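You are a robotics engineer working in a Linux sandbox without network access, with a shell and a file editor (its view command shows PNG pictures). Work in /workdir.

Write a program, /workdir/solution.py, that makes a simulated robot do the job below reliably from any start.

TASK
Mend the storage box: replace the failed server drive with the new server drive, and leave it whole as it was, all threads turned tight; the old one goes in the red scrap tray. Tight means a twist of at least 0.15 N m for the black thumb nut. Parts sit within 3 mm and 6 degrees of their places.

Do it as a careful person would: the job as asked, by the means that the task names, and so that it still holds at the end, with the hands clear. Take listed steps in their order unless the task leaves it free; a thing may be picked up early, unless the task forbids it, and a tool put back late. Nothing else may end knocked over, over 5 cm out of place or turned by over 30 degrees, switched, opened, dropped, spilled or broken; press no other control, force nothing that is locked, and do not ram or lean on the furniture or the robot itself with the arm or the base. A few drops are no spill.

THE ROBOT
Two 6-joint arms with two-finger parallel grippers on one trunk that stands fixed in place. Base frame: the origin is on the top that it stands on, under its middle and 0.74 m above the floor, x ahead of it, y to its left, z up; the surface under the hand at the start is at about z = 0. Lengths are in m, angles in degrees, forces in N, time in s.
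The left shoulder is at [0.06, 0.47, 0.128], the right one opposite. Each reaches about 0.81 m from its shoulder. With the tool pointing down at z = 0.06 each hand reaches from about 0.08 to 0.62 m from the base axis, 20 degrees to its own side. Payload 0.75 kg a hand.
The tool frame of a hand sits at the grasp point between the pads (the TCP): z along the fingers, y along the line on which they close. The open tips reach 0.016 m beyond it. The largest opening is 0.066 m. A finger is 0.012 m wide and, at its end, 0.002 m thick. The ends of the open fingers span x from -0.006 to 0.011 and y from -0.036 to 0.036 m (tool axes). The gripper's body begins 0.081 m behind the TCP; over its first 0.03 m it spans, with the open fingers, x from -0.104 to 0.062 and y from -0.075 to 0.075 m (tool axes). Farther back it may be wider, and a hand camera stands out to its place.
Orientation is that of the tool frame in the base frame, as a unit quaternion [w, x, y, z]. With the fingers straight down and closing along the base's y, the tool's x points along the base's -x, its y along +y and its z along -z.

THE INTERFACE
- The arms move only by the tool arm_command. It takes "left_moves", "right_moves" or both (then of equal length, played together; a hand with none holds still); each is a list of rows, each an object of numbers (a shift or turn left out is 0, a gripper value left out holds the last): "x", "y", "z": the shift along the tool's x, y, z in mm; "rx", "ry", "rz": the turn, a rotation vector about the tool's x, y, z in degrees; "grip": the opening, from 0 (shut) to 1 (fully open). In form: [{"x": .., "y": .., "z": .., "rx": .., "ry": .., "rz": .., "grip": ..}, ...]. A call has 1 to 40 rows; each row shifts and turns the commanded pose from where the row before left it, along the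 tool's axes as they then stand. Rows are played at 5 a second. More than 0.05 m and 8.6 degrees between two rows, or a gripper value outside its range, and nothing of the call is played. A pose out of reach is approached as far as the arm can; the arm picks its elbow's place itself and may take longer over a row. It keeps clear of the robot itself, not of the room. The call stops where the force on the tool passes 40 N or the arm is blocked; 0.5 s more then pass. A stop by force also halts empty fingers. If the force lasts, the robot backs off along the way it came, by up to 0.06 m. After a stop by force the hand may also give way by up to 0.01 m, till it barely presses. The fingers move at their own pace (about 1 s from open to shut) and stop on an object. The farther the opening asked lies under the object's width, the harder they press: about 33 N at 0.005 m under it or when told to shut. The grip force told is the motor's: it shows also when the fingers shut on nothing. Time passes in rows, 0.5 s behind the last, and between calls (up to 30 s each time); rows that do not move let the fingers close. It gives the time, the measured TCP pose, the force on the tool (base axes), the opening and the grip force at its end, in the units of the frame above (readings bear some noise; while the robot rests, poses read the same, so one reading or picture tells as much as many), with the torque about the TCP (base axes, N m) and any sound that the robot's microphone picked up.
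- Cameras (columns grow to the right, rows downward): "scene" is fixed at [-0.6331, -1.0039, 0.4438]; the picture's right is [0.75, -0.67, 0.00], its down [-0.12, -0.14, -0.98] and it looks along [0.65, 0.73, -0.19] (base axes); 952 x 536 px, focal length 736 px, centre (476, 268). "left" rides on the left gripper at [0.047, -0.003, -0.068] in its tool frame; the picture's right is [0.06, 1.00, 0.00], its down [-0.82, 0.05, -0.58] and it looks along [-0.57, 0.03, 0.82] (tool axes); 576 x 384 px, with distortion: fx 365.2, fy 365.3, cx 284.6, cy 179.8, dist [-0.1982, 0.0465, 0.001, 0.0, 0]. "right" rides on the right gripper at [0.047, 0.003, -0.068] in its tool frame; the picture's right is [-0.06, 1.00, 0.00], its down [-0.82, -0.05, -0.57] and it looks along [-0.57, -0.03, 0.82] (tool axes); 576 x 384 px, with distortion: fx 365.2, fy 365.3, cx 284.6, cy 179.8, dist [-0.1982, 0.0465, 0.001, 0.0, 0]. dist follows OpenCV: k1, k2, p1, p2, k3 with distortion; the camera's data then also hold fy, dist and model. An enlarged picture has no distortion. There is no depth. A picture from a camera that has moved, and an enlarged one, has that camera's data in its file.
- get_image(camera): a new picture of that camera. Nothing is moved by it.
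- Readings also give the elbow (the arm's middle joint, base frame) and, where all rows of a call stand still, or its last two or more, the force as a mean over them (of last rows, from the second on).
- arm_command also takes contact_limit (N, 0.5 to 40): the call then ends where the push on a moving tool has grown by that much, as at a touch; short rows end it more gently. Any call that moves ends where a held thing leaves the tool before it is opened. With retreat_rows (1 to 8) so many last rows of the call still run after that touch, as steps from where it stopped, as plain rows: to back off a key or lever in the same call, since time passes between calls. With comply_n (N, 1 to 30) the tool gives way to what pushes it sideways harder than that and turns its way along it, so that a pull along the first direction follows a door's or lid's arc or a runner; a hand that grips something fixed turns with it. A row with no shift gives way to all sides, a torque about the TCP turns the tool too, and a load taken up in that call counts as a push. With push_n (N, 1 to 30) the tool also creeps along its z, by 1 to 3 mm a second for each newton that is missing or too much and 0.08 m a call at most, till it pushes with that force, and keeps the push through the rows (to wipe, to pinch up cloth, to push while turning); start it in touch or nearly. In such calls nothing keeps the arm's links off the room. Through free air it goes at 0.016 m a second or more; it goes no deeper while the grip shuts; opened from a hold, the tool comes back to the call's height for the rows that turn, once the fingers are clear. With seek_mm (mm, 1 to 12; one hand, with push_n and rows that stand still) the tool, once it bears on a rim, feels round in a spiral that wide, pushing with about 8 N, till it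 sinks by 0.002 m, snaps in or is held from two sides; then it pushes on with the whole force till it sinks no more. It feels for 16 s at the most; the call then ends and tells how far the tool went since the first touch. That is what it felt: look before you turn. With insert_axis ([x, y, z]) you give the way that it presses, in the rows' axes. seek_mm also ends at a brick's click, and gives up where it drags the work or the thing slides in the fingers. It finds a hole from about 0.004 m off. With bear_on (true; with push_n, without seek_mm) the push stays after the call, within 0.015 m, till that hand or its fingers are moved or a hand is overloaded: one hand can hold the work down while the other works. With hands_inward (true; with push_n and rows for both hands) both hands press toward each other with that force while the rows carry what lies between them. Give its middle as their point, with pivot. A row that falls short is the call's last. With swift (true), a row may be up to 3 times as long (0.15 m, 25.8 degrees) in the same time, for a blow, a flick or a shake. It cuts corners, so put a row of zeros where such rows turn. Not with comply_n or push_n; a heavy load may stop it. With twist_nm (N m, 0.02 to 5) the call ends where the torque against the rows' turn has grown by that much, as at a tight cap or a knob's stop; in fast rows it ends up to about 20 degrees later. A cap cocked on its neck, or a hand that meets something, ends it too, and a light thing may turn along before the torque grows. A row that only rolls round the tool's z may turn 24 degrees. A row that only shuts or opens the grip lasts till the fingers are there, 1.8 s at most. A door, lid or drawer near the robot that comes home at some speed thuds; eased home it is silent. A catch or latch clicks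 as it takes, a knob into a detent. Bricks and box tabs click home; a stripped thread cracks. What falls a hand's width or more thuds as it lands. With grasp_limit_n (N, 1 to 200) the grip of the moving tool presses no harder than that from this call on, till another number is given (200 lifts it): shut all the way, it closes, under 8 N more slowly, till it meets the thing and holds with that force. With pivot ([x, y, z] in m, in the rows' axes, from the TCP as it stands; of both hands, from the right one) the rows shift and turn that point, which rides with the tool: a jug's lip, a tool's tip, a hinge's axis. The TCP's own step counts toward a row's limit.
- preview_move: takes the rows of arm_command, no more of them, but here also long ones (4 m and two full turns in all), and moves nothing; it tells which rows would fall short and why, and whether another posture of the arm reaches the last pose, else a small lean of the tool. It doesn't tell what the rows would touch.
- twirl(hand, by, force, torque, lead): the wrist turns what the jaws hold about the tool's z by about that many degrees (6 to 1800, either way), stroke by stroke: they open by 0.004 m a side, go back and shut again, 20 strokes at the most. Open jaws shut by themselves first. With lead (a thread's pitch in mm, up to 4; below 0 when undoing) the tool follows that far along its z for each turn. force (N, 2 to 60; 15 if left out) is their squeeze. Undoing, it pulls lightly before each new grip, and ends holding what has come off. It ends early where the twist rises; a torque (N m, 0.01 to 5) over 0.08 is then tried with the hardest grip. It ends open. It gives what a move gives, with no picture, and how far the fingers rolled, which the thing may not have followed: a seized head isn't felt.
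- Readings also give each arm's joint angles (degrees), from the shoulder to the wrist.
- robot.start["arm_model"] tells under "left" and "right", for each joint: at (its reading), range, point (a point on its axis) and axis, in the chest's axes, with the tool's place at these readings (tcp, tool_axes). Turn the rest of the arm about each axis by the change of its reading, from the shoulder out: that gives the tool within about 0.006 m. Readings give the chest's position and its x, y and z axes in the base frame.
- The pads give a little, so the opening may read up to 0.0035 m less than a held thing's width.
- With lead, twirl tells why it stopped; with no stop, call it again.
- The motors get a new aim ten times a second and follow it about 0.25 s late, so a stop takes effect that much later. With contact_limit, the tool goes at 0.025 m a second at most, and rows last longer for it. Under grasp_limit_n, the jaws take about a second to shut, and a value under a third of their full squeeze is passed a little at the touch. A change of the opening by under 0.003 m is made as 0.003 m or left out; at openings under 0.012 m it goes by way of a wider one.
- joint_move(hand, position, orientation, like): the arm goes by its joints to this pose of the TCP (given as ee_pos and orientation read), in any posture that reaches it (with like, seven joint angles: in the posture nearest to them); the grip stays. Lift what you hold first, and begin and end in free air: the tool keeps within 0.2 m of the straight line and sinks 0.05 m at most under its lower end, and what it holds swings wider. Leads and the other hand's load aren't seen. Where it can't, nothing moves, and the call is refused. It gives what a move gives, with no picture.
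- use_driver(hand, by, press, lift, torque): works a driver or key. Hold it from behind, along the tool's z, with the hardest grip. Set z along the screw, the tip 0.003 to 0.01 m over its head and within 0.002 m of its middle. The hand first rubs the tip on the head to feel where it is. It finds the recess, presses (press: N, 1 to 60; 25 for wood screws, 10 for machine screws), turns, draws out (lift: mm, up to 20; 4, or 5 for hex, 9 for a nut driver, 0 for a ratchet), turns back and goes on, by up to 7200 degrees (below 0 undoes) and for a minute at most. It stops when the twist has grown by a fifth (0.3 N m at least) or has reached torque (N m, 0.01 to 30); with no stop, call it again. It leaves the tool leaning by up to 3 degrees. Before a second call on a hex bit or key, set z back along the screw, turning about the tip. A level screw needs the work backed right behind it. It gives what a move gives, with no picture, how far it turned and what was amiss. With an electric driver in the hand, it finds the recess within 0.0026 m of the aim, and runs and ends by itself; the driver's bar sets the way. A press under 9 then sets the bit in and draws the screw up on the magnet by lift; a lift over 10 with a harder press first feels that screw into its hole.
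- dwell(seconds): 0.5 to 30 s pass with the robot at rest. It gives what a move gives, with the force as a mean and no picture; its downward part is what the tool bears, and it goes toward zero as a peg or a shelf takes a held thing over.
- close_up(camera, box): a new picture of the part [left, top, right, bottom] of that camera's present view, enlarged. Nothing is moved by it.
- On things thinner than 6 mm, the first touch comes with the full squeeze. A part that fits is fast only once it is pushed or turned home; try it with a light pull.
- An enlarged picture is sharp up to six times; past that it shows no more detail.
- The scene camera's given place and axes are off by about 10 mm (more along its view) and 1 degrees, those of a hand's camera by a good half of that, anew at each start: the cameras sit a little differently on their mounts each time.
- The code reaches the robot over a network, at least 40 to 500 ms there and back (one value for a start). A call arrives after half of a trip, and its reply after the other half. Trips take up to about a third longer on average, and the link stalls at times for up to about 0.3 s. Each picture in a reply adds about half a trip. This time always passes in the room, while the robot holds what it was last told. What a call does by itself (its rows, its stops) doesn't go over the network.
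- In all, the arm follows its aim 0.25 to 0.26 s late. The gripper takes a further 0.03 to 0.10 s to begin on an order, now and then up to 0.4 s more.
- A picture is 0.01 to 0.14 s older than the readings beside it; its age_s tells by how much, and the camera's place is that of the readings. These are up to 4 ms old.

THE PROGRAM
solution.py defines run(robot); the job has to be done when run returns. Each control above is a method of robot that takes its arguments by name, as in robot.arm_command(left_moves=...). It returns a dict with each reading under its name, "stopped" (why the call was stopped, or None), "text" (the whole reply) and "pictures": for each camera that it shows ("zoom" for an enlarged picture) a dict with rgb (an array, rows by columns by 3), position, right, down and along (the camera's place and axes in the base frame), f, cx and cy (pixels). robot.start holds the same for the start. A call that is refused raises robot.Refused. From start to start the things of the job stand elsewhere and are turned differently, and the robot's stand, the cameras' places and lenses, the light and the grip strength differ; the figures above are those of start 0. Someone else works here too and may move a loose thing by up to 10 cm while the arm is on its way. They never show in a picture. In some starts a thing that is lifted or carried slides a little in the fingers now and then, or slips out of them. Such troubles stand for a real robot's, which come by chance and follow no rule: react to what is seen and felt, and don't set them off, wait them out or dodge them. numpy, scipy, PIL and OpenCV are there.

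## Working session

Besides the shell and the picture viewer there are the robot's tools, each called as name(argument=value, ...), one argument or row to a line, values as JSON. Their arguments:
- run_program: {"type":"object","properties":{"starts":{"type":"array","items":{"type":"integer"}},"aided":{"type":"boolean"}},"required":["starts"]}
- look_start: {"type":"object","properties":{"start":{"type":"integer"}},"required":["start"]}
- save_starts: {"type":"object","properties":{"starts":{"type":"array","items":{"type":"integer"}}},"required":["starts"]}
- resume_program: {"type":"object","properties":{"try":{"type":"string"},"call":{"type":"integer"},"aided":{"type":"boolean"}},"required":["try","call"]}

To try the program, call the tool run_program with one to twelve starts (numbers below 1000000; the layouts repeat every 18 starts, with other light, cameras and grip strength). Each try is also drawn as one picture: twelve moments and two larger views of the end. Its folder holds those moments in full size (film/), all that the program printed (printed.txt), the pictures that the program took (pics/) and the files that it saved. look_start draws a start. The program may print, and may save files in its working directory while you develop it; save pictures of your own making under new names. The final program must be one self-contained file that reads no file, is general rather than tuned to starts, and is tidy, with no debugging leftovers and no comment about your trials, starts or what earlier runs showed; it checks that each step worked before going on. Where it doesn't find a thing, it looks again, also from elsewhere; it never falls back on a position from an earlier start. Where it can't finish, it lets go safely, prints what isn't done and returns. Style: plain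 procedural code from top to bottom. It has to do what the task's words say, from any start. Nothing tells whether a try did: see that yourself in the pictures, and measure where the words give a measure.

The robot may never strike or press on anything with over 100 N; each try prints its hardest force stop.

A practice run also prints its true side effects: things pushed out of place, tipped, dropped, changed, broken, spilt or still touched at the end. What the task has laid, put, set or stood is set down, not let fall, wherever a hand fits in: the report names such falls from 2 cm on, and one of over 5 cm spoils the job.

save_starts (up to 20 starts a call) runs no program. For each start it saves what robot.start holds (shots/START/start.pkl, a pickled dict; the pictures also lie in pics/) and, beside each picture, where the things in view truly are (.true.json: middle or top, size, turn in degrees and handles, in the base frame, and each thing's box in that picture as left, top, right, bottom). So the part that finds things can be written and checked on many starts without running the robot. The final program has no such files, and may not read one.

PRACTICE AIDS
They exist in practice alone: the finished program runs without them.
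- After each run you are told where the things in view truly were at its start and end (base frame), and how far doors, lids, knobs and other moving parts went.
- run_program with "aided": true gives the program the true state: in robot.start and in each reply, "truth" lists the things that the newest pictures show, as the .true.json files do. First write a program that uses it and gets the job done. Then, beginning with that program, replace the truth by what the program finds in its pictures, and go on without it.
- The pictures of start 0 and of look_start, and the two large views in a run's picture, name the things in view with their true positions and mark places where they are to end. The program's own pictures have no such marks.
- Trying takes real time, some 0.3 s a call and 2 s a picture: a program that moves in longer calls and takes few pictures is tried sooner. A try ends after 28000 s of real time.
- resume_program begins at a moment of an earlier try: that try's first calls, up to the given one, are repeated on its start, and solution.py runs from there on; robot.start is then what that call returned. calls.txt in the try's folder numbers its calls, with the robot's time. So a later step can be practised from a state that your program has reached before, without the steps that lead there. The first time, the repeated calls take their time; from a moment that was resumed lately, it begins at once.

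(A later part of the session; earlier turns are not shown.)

View /workdir/pics/a.png

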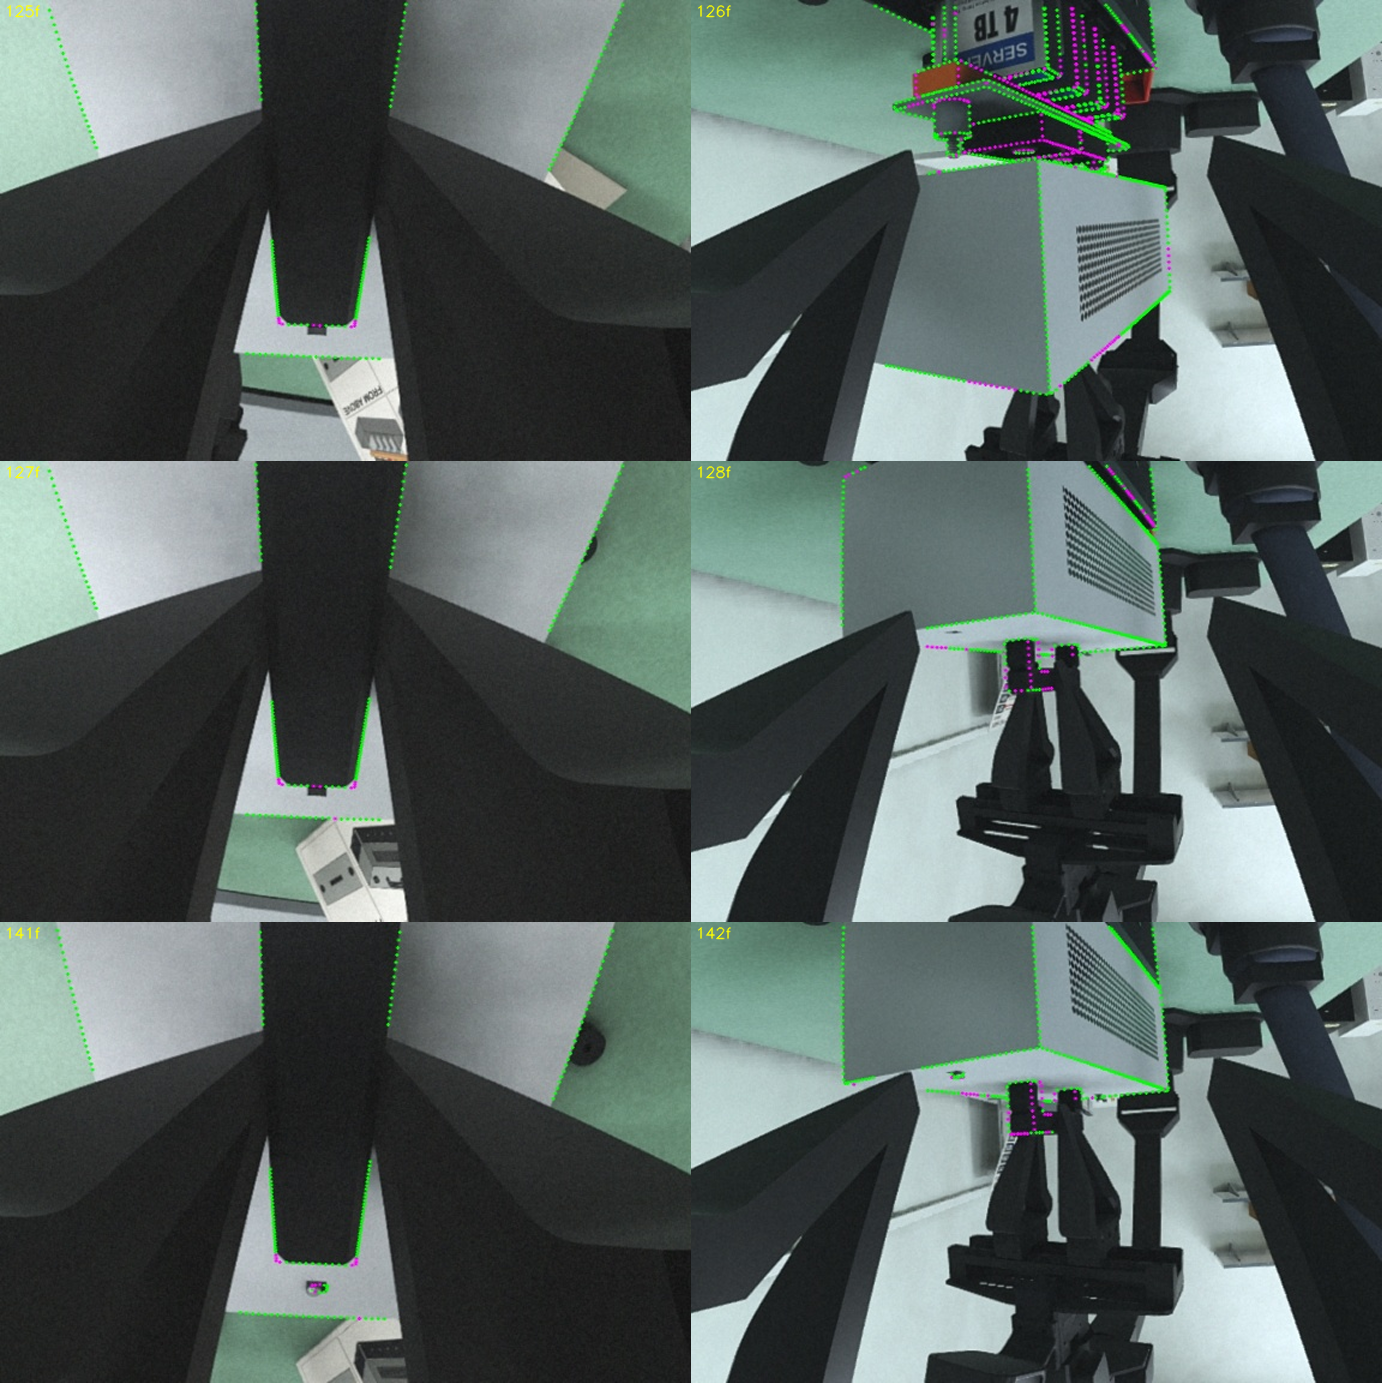

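```bash
cd /workdir; ls; ls dev; wc -l dev/p*.py; ls runs | tail -30
```

```text
dev
pics
runs
shots
solution.py
start0
__pycache__
build.py
core.py
ctl.py
devaid.py
ed.py
fit.py
hoodfits.pkl
kin.py
layouts.py
p1_geom.py
p2_model.py
p3_see.py
p4_filter.py
p5_move.py
p6_find.py
p7_plan.py
p8_skills.py
p9_job.py
plot.py
r_bridge.py
rb.py
refine.py
sh.py
stub.py
t_all.py
t_cls.py
t_col.py
t_dims.py
t_ease.py
t_err.py
t_ev.py
t_find.py
t_finger.py
t_fit.py
t_hb.py
t_hood.py
t_k.py
t_map.py
t_reach.py
t_route.py
t_score.py
t_slides.py
t_spot.py
t_sum.py
viz.py
x1.py
  128 dev/p1_geom.py
  111 dev/p2_model.py
  214 dev/p3_see.py
  151 dev/p4_filter.py
  167 dev/p5_move.py
  150 dev/p6_find.py
  176 dev/p7_plan.py
  457 dev/p8_skills.py
   92 dev/p9_job.py
   10 dev/plot.py
 1656 total
032_start0
032_start1
032_start3
032_start4
032_start5
032_start7
033_start0
033_start1
033_start3
033_start4
033_start5
033_start7
034_start0
035_start0
036_start10
036_start3
036_start6
036_start7
036_start8
036_start9
037_start11
037_start12
037_start13
037_start14
037_start15
037_start16
037_start17
037_start20
037_start6
037_start9
```

```bash
cd /workdir/dev; cat p1_geom.py p2_model.py p3_see.py
```

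```text
"""Replace the failed drive of the storage box and put the box together again.

The hand cameras do all the finding. Every picture is matched against edge models of the parts, and a
Kalman filter keeps both the places of the parts and the errors of the arms' readings up to date.
Lengths are in metres and angles in degrees; small offsets are six numbers in millimetres and degrees.
"""
import itertools

import cv2
import numpy as np
from scipy.spatial.transform import Rotation

SIDE = {"left": 1, "right": -1}
OTHER = {"left": "right", "right": "left"}
UPPER_ARM, FOREARM, HAND, ELBOW_BEND = 0.30594, 0.3, 0.1998, 11.31
JOINT_LOW = np.array([-100, -95, 27, -150, 12, -171])
JOINT_HIGH = np.array([100, 66, 165, 150, 122, 171])
ORIGIN = np.zeros(3)

S = {}  # all that the program knows during a run


class Trouble(Exception):
    """A step could not be done."""


# ---------------------------------------------------------------- geometry

def rot(vector):
    return cv2.Rodrigues(np.radians(np.asarray(vector, float)))[0]


def rotvec(R):
    return Rotation.from_matrix(R).as_rotvec(degrees=True)


def frame(place=ORIGIN, R=None):
    T = np.eye(4)
    T[:3, 3] = place
    if R is not None:
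        T[:3, :3] = R
    return T


def flat(x, y, yaw, z=0.0):
    return frame([x, y, z], rot([0, 0, yaw]))


def inv(T):
    return frame(-T[:3, :3].T @ T[:3, 3], T[:3, :3].T)


def apply(T, points):
    return np.asarray(points, float) @ T[:3, :3].T + T[:3, 3]


def unit(v):
    return v / (np.linalg.norm(v, axis=-1, keepdims=True) + 1e-12)


def heading(T):
    return np.degrees(np.arctan2(T[1, 0], T[0, 0]))


def raised(T, height):
    return frame([0, 0, height]) @ T


def gap(A, B):
    """How far A lies from B, in base axes."""
    return np.r_[(A[:3, 3] - B[:3, 3]) * 1000, rotvec(A[:3, :3] @ B[:3, :3].T)]


def nudge(x, centre=ORIGIN):
    """The small motion x, turning about centre."""
    R = rot(x[3:])
    return frame(centre - R @ centre + np.asarray(x[:3]) / 1000, R)


def offset(A, B, centre=ORIGIN):
    """The nudge that takes A to B, in A's axes."""
    M = inv(A) @ B
    return np.r_[(apply(M, centre) - centre) * 1000, rotvec(M[:3, :3])]


def between(A, B, share):
    turn = rotvec(A[:3, :3].T @ B[:3, :3])
    return frame(A[:3, 3] + share * (B[:3, 3] - A[:3, 3]), A[:3, :3] @ rot(share * turn))


def downward(place, yaw, lean=0.0):
    """A tool pose with the camera looking toward yaw; lean swings the wrist back to the camera's side."""
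    return frame(place, rot([0, 0, yaw]) @ rot([0, -lean, 0]) @ np.diag([-1, 1, -1]))


def shoulder(hand):
    return np.array([0.06, 0.47 * SIDE[hand], 0.128])


def forward(hand, q):
    s = SIDE[hand]
    R = rot([0, 0, -s * q[0]])
    p = shoulder(hand) + R @ rot([0, q[1] + ELBOW_BEND, 0]) @ [0, 0, UPPER_ARM]
    R = R @ rot([0, q[1] + q[2], 0])
    p = p + R @ [0, 0, FOREARM]
    R = R @ rot([0, 0, -s * q[3]]) @ rot([0, q[4], 0]) @ rot([0, 0, -s * q[5]])
    return frame(p + R @ [0, 0, HAND], R)


def inverse(hand, T):
    """Joint angles, elbow up, for a tool pose; the arm is stretched toward a pose that is too far."""
    s = SIDE[hand]
    w = T[:3, 3] - HAND * T[:3, 2] - shoulder(hand)
    d = np.clip(np.linalg.norm(w), 0.05, UPPER_ARM + FOREARM - 1e-5)
    base = -s * np.degrees(np.arctan2(w[1], w[0]))
    slope = np.degrees(np.arctan2(np.hypot(w[0], w[1]), w[2]))
    upper = slope - np.degrees(np.arccos((UPPER_ARM**2 + d * d - FOREARM**2) / (2 * UPPER_ARM * d)))
    fore = slope + np.degrees(np.arccos((FOREARM**2 + d * d - UPPER_ARM**2) / (2 * FOREARM * d)))
    M = (rot([0, 0, -s * base]) @ rot([0, fore, 0])).T @ T[:3, :3]
    wrist = np.degrees([-s * np.arctan2(M[1, 2], M[0, 2]), np.arccos(np.clip(M[2, 2], -1, 1)),
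                        -s * np.arctan2(M[2, 1], -M[2, 0])])
    return np.r_[base, upper - ELBOW_BEND, fore - upper + ELBOW_BEND, wrist]


def joint_jacobian(hand, q):
    T = forward(hand, q)
    return np.array([gap(forward(hand, q + e), T) * 100 for e in np.eye(6) * 0.01]).T


# ---------------------------------------------------------------- models of the parts, in millimetres
# The box's frame: x along it, to the right for one who faces its front; y to its back; z up from the table.

TONE = {"black": 0.0, "dark": 0.1, "blue": 0.4, "red": 0.4, "orange": 0.45, "grey": 0.5, "table": 0.6, "light": 0.9}
FINGER = np.array([[15.1, 26.3, -28], [8.6, -0.23, 15], [-2.7, 0.33, 16.4], [-16.7, 3.43, -33]]) / 1000
KNUCKLE = np.array([[-24, 5, -58], [-10, 60, -60], [22, 60, -50], [22, 45, -28]]) / 1000
FIT_FLOOR = np.array([0.15, 0.15, 0.15, 0.08, 0.08, 0.08])  # no match is trusted further than this
DEPTH_FLOOR = 0.005  # nor, along the line of sight, further than this share of the distance
ROD = 0.09


def box(x0, x1, y0, y1, z0, z1, colour):
    return "box", np.array([min(x0, x1), min(y0, y1), z0, max(x0, x1), max(y0, y1), z1]) / 1000, colour


def lump(*sizes):
    """A box with rounded edges: it hides things, but its outline is too vague to measure by."""
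    return ("lump",) + box(*sizes)[1:]


def cylinder(x, y, radius, z0, z1, colour):
    return "cylinder", np.array([x, y, radius, z0, z1]) / 1000, colour


def disc(x, y, radius, z, colour):
    return "disc", np.array([x, y, radius, z - 0.02, z + 0.02]) / 1000, colour


def basin(x, y, wall, floor, height, colour):
    return ([box(-x, x, (y - wall) * s, y * s, 0, height, colour) for s in BOTH]
            + [box((x - wall) * s, x * s, -y, y, 0, height, colour) for s in BOTH]
            + [box(1 - x, x - 1, 1 - y, y - 1, 0, floor, colour)])


def drive(stripe):
    return [box(-7.5, 7.5, -35, 35, 0, 100, "dark"), box(7.4, 7.55, -35, 35, 0, 99.9, "grey"),
            box(-6.1, 6.1, -31, 31, 99.9, 100.05, stripe)]


def gripper(opening):
    y = 500 * opening
    fingers = [box(-x, x, -y - wide, y + wide, z0, z1, "dark") for x, wide, z0, z1 in ((20, 33, -81, -20), (14, 21, -20, 0), (11, 9, 0, 16))]
    return [box(-104, 62, -75, 75, -230, -81, "dark"), box(25, 80, -25, 25, -100, -55, "dark")] + fingers


def shifted(solids, T):
    """The solids of a part that sits squarely at T."""
    moved = []
    for kind, g, colour in solids:
        if len(g) == 6:
            corners = apply(frame(T[:3, 3], np.round(T[:3, :3])), g.reshape(2, 3))
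            moved.append((kind, np.r_[corners.min(0), corners.max(0)], colour))
        else:
            moved.append((kind, np.r_[apply(T, [g[0], g[1], 0])[:2], g[2], g[3:] + T[2, 3]], colour))
    return moved


def bounds(solid):
    g = solid[1]
    return g.reshape(2, 3) if len(g) == 6 else np.array([np.r_[g[:2] - g[2], g[3]], np.r_[g[:2] + g[2], g[4]]])


def lattice(solids, step):
    """Points that fill the solids, about a step apart."""
    return np.vstack([list(itertools.product(*[np.linspace(a, b, int((b - a) / step) + 2) for a, b in bounds(solid).T]))
                      for solid in solids])


BOTH = (1, -1)
NUTS, BAYS = ("left nut", "right nut"), ("drive 1", "drive 2", "drive 3", "drive 4")
MODEL = {
    "chassis": [box(-109.8, 109.8, -51.7, 51.7, 0, 67.5, "dark")] + [cylinder(90 * s, 0, 2.5, 67.5, 156.5, "grey") for s in BOTH],
    "hood": [box(-110, 110, -52, 52, 0, 83, "light"), lump(-36, 36, -8, 8, 101, 112, "dark")]
            + [lump(24 * s, 36 * s, -7.5, 7.5, 83, 101, "dark") for s in BOTH],
    "bridge": [box(-100, 100, -26, 26, 0, 3, "light")]
              + [box(1.2 * s, 50.6 * s, -24.8, 24.8, 3, 17.5, "dark") for s in BOTH]
              + [disc(26 * s, 0, 5.3, 17.6, "light") for s in BOTH] + [cylinder(90 * s, 0, 7.9, 3, 18, "light") for s in BOTH],
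    "bar": [box(-100, 100, -12, 12, 2, 14, "orange")],
    "tray": basin(70, 85, 5, 4, 35, "red"),
    "holder": [box(-22, 22, -50, 50, 0, 4, "dark"), box(-12, 12, -40, 40, 4, 30, "dark")],
    "old drive": drive("red"),
    **{name: drive("blue") for name in BAYS + ("new drive",)},
    **{name: [cylinder(0, 0, 11.9, 2.5, 15, "dark"), disc(0, 0, 2.6, 15, "black")] for name in NUTS},
}
SEAT = {"hood": frame([0, 0, 0.068]), "bridge": frame([0, 0, 0.130]), "bar": frame([0, 0, 0.116]),
        "left nut": frame([-ROD, 0, 0.151]), "right nut": frame([ROD, 0, 0.151]),
        **{name: frame([0.036 * k - 0.054, 0, 0.016]) for k, name in enumerate(BAYS)}}

FULL_OPENING = 0.066
GRIPPER, FOREARM_SHAPE = gripper(FULL_OPENING), [box(-35, 35, -35, 35, -300, 30, "dark")]
GRIPPER_POINTS, FOREARM_POINTS = lattice(GRIPPER, 0.03), lattice(FOREARM_SHAPE, 0.04)

# How each part is taken: the grasp point's height over its foot, the tool's turns and leans, the opening
# before the grip, the width in it, and the lift that frees the part from the box.
GRIP = {
    "hood": dict(height=0.103, turns=(0, 180), leans=(0, 10, 20, 30, -10), opening=0.045, width=0.0155, lift=0.10),
    "bridge": dict(height=0.0195, turns=(0, 180), leans=(0, 10, -10), opening=0.066, width=0.051, lift=0.04),
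    "bar": dict(height=0.0185, turns=(0, 180), leans=(0, 10, -10), opening=0.045, width=0.023, lift=0.055),
    **{name: dict(height=0.096, turns=(90, -90), leans=(0, 10, 20, -10), opening=0.024, width=0.0145, lift=0.11)
       for name in ("old drive", "new drive")},
    **{name: dict(height=0.0195, turns=range(0, 360, 30), leans=(0,), opening=0.04, width=0.022, lift=0.02) for name in NUTS},
}
OPEN_POINTS = {name: lattice(gripper(grip["opening"]), 0.025) for name, grip in GRIP.items()}
ON_RODS = {"bar": 0.039, "bridge": 0.027, "hood": 0.008}  # how far over its seat each would lie on the rods' tips
STROKE, PITCH, TIGHT = 300, 0.0008, 0.21  # the twist aimed at has a margin over the 0.15 N m asked for

SLACK = np.array([0.04, 0.03, 0.04, 0.1, 0.07, 0.1])
STIFFNESS = np.array([0.75, 4.4, 3.6, 0.9, 1.9, 0.31])
FIXED, SEATED = np.zeros(6), np.array([0.4, 0.4, 0.2, 0.1, 0.1, 0.2])
AREA, CELL, HIGHEST = np.array([[-0.15, -0.75], [0.75, 0.75]]), 0.005, 0.28

# ---------------------------------------------------------------- matching models to pictures

def project(pic, points):
    x, y = points[..., 0] / points[..., 2], points[..., 1] / points[..., 2]
    if pic.get("dist") is not None:
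        k1, k2, p1, p2 = pic["dist"][:4]
        r2 = x * x + y * y
        g = 1 + k1 * r2 + k2 * r2 * r2
        x, y = x * g + 2 * p1 * x * y + p2 * (r2 + 2 * x * x), y * g + p1 * (r2 + 2 * y * y) + 2 * p2 * x * y
    return np.stack([pic["f"] * x + pic["cx"], pic.get("fy", pic["f"]) * y + pic["cy"]], -1)


def in_view(pic, points, border=3):
    """The pixels of points given in camera axes, and which of them the picture shows."""
    ahead = (points[..., 2] > 0.02) & (np.hypot(points[..., 0], points[..., 1]) < 1.3 * points[..., 2])
    u = project(pic, np.where(ahead[..., None], points, [0, 0, 1.0]))
    size = np.array(pic["rgb"].shape[1::-1])
    seen = ahead & (u > border).all(-1) & (u < size - 1 - border).all(-1)
    u = np.clip(u, 0, size - 1)
    if "hidden" in pic:
        seen &= pic["hidden"][u[..., 1].astype(int), u[..., 0].astype(int)] == 0
    return u, seen


def cast(solids, eye, rays):
    """Where rays from eye first meet the solids, with the number of the solid and the face that they meet."""
    reach, which, face = np.full(len(rays), np.inf), np.full(len(rays), -1), np.full(len(rays), -1)
    rays = np.where(np.abs(rays) < 1e-9, 1e-9, rays)
    for k, (_, g, _) in enumerate(solids):
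        if len(g) == 6:
            a, b = (g[:3] - eye) / rays, (g[3:] - eye) / rays
            near = np.minimum(a, b)
            enter, leave, side = near.max(1), np.maximum(a, b).min(1), near.argmax(1)
        else:
            e = eye[:2] - g[:2]
            square, along = rays[:, 0]**2 + rays[:, 1]**2, rays[:, :2] @ e
            root = along * along - square * (e @ e - g[2]**2)
            half = np.sqrt(np.maximum(root, 0))
            a, b = (g[3] - eye[2]) / rays[:, 2], (g[4] - eye[2]) / rays[:, 2]
            cap, wall = np.minimum(a, b), (-along - half) / square
            enter, side = np.maximum(cap, wall), np.where(cap > wall, 2, 3)
            leave = np.where(root > 0, np.minimum(np.maximum(a, b), (half - along) / square), -np.inf)
        hit = (enter < leave) & (enter > 0) & (enter < reach)
        reach[hit], which[hit], face[hit] = enter[hit], k, side[hit]
    return reach, which, face


def tones(solids):
    return np.array([TONE[colour] for _, _, colour in solids] + [TONE["table"]])


def outline(solids, eye, focal):
    """Points about five pixels apart along all edges of the solids, and their directions."""
    points, ways = [], []

    def count(middle, length, least):
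        return int(np.clip(length * focal / max(np.linalg.norm(middle - eye), 0.04) / 5, least, 150))

    def add_line(p, q):
        n = count((p + q) / 2, np.linalg.norm(q - p), 1)
        points.append(p + np.outer((np.arange(n) + 0.5) / n, q - p))
        ways.append(np.tile(unit(q - p), (n, 1)))

    for kind, g, _ in solids:
        if kind == "box":
            for a, i, j in itertools.product(range(3), (0, 3), (0, 3)):
                p = g[:3].copy()
                p[a - 1], p[a - 2] = g[(a - 1) % 3 + i], g[(a - 2) % 3 + j]
                add_line(p, p + np.eye(3)[a] * (g[a + 3] - g[a]))
        for z in {"cylinder": g[3:], "disc": g[4:]}.get(kind, ()):
            t = np.linspace(0, 2 * np.pi, count(np.r_[g[:2], z], 8 * g[2], 10), endpoint=False)
            points.append(np.c_[g[0] + g[2] * np.cos(t), g[1] + g[2] * np.sin(t), 0 * t + z])
            ways.append(np.c_[-np.sin(t), np.cos(t), 0 * t])
        if kind == "cylinder":
            e = eye[:2] - g[:2]
            for s in (1, -1):
                t = np.arctan2(e[1], e[0]) + s * np.arccos(min(1, g[2] / np.linalg.norm(e)))
                flank = g[:2] + g[2] * np.array([np.cos(t), np.sin(t)])
                add_line(np.r_[flank, g[3]], np.r_[flank, g[4]])
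    return np.vstack(points), np.vstack(ways)


def pixels(pic, T, points, ways):
    """The pixels of edge points, and the directions across the edges."""
    u = project(pic, apply(T, points))
    t = unit(project(pic, apply(T, points + 1e-4 * ways)) - u)
    return u, np.c_[-t[:, 1], t[:, 0]]


def visible_edges(pic, solids, T, others):
    """The edge points that should show, with the sense of their contrast and their weight."""
    eye = inv(T)[:3, 3]
    points, ways = outline(solids, eye, pic["f"])
    seen = in_view(pic, apply(T, points))[1]
    points, ways = points[seen], ways[seen]
    Q = apply(T, points)
    across = np.c_[pixels(pic, T, points, ways)[1], 0 * Q[:, 0]] * Q[:, 2:] * 1.2 / pic["f"]
    rays = np.vstack([Q, Q - across, Q + across])
    reach, which, face = cast(solids, eye, rays @ T[:3, :3])
    tone = tones(solids)[which]
    for more, pose in others:
        reach2, which, face2 = cast(more, inv(pose)[:3, 3], rays @ pose[:3, :3])
        hit = reach2 < reach
        reach[hit], tone[hit], face[hit] = reach2[hit], tones(more)[which[hit]], face2[hit] + 10
    depth = (np.minimum(reach, 99).reshape(3, -1) - 1) * np.linalg.norm(Q, axis=1)
    contrast, face = np.diff(tone.reshape(3, -1)[1:], axis=0)[0], face.reshape(3, -1)
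    keep = (depth[0] > -0.0003) & ((contrast != 0) | (face[1] != face[2]) | (np.abs(depth[1] - depth[2]) > 0.004))
    weight = np.where(contrast != 0, 1, 0.3) * np.linalg.norm(np.cross(ways, unit(points - eye)), axis=1)
    return points[keep], ways[keep], (np.sign(contrast) * (np.abs(contrast) > 0.33))[keep], weight[keep]


def edge_strength(pic, u, normals, sense, reach):
    """The strength of an edge at each half pixel along the normals."""
    if "channels" not in pic:
        r, g, b = cv2.split(cv2.GaussianBlur(pic["rgb"].astype(np.float32), (0, 0), 0.7))
        pic["channels"] = np.dstack([0.299 * r + 0.587 * g + 0.114 * b, g - (r + b) / 2, 0.7 * (r - b)])
    steps = np.arange(-reach - 1, reach + 1.01, 0.5)
    profile = 0
    for along in (-1.5, 0, 1.5):
        start = u + along * np.c_[normals[:, 1], -normals[:, 0]]
        xy = (start[:, None] + steps[None, :, None] * normals[:, None]).astype(np.float32)
        profile = profile + cv2.remap(pic["channels"], xy, None, cv2.INTER_CUBIC, borderMode=cv2.BORDER_REPLICATE) / 3
    slope = profile[:, 2:] - profile[:, :-2]
    return steps[1:-1], np.linalg.norm(slope, axis=2) * (slope[..., 0] * sense[:, None] >= 0)


def edge_candidates(pic, u, normals, sense, reach):
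    """The places and the worth of the four strongest edges along each normal."""
    steps, strength = edge_strength(pic, u, normals, sense, reach)
    a, b, c = strength[:, :-2], strength[:, 1:-1], strength[:, 2:]
    peak = np.where((b > a) & (b >= c) & (b > 2.5), b, 0)
    place = steps[1:-1] + 0.25 * (a - c) / np.minimum(a - 2 * b + c, -1e-6)
    best = np.argsort(-peak, axis=1)[:, :4]
    peak, place = np.take_along_axis(peak, best, 1), np.take_along_axis(place, best, 1)
    return np.where(peak > 0, place, 0), peak**2 / (peak**2 + 64)


def edge_jacobian(pic, T, points, normals, centre):
    u = project(pic, apply(T, points))
    moved = [project(pic, apply(T @ nudge(e, centre), points)) for e in np.eye(6) * 1e-3]
    return u, ((np.array(moved) - u) * normals).sum(2).T * 1e3


def coarse_match(pic, edges, T, centre, doubt):
    """Of many poses that the doubt allows, the one whose edges best meet those of the picture."""
    points, ways, sense, weight = edges
    u, normals = pixels(pic, T, points, ways)
    J = edge_jacobian(pic, T, points, normals, centre)[1] @ np.linalg.cholesky(doubt)
    _, spread, axes = np.linalg.svd(J / np.sqrt(len(J)), full_matrices=False)
    reach = int(min(4 * np.linalg.norm(spread) + 4, 90))
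    steps, strength = edge_strength(pic, u, normals, sense, reach)
    strength = (strength**2 / (strength**2 + 150)).astype(np.float32)
    rng, rows = np.random.default_rng(0), np.arange(len(u))
    best, scatter = np.zeros((1, 6)), np.full(6, 1.3)
    for blur in np.geomspace(max(spread[0] / 4, 1.5), 1.2, 4):
        smooth = cv2.GaussianBlur(strength, (int(blur * 6) * 2 + 1, 1), blur * 2) * weight[:, None]
        tries = np.vstack([best, best[rng.integers(len(best), size=2500)] + rng.normal(size=(2500, 6)) * scatter @ axes])
        column = np.clip(np.round((tries @ J.T - steps[0]) * 2).astype(int), 0, len(steps) - 1)
        worth = smooth[rows, column].sum(1) * (1 - 0.004 * (tries**2).sum(1))
        best, scatter = tries[np.argsort(-worth)[:25]], np.minimum(0.8, 1.2 * blur / (spread + 1e-6))
    return T @ nudge(np.linalg.cholesky(doubt) @ best[0], centre)


def match(pic, edges_at, expected, centre, doubt):
    """Fit a model's edges to a picture, starting from its expected pose in camera axes."""
    T, prior = expected, np.linalg.inv(doubt)
    edges = edges_at(T)
    if len(edges[0]) < 12:
        return None
    T = coarse_match(pic, edges, T, centre, doubt)
    for reach, width in ((8, 2.5), (4, 1.3), (3, 0.7)):
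        points, ways, sense, weight = edges_at(T)
        if len(points) < 12:
            return None
        start, normals = pixels(pic, T, points, ways)
        places, worth = edge_candidates(pic, start, normals, sense, reach)
        for _ in range(5):
            u, J = edge_jacobian(pic, T, points, normals, centre)
            miss = places - ((u - start) * normals).sum(1)[:, None]
            chance = worth * np.exp(-0.5 * (miss / width)**2)
            share = chance / (chance.sum(1, keepdims=True) + 0.15) * weight[:, None] / (6 * width**2)
            info, pull = (J.T * share.sum(1)) @ J, J.T @ (share * miss).sum(1)
            step = np.linalg.solve(info + prior, pull - prior @ offset(expected, T, centre))
            last, T = T, T @ nudge(step, centre)
    good = chance.max(1) > 0.15
    return {"pose": last, "info": info, "pull": pull, "score": (good * weight).sum() / weight.sum(),
            "count": (good * weight).sum(), "pixels": u, "good": good}


def finger_edges(pic, T, width):
    points, ways, sense = [], [], []
    for s in (1, -1):
        corners = FINGER * [1, s, 1] + [0, s * width / 2, 0]
        for p, q, shares in zip(corners, corners[1:], ((0.3, 0.95, 30), (0.2, 0.8, 8), (0.05, 0.95, 40))):
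            points.append(p + np.outer(np.linspace(*shares), q - p))
            ways.append(np.tile(unit(q - p), (shares[2], 1)))
            sense.append(np.full(shares[2], s))
    points, ways, sense = np.vstack(points), np.vstack(ways), np.concatenate(sense)
    seen = in_view({k: v for k, v in pic.items() if k != "hidden"}, apply(T, points))[1]
    return points[seen], ways[seen], sense[seen], np.ones(seen.sum())


def finger_mask(pic, T, width):
    mask = np.zeros(pic["rgb"].shape[:2], np.uint8)
    corners = np.vstack([FINGER, KNUCKLE, FINGER[:1]])
    rim = np.vstack([np.linspace(p, q, 12) for p, q in zip(corners, corners[1:])])
    for s in (1, -1):
        Q = apply(T, rim * [1, s, 1] + [0, s * width / 2, 0])
        Q[:, 2] = np.maximum(Q[:, 2], np.hypot(Q[:, 0], Q[:, 1]) / 1.5)
        cv2.fillPoly(mask, [np.round(project(pic, Q)).astype(np.int32)], 1)
    grow = 2 * int(pic["f"] / 73) + 1
    return cv2.dilate(mask, np.ones((grow, grow), np.uint8))
```

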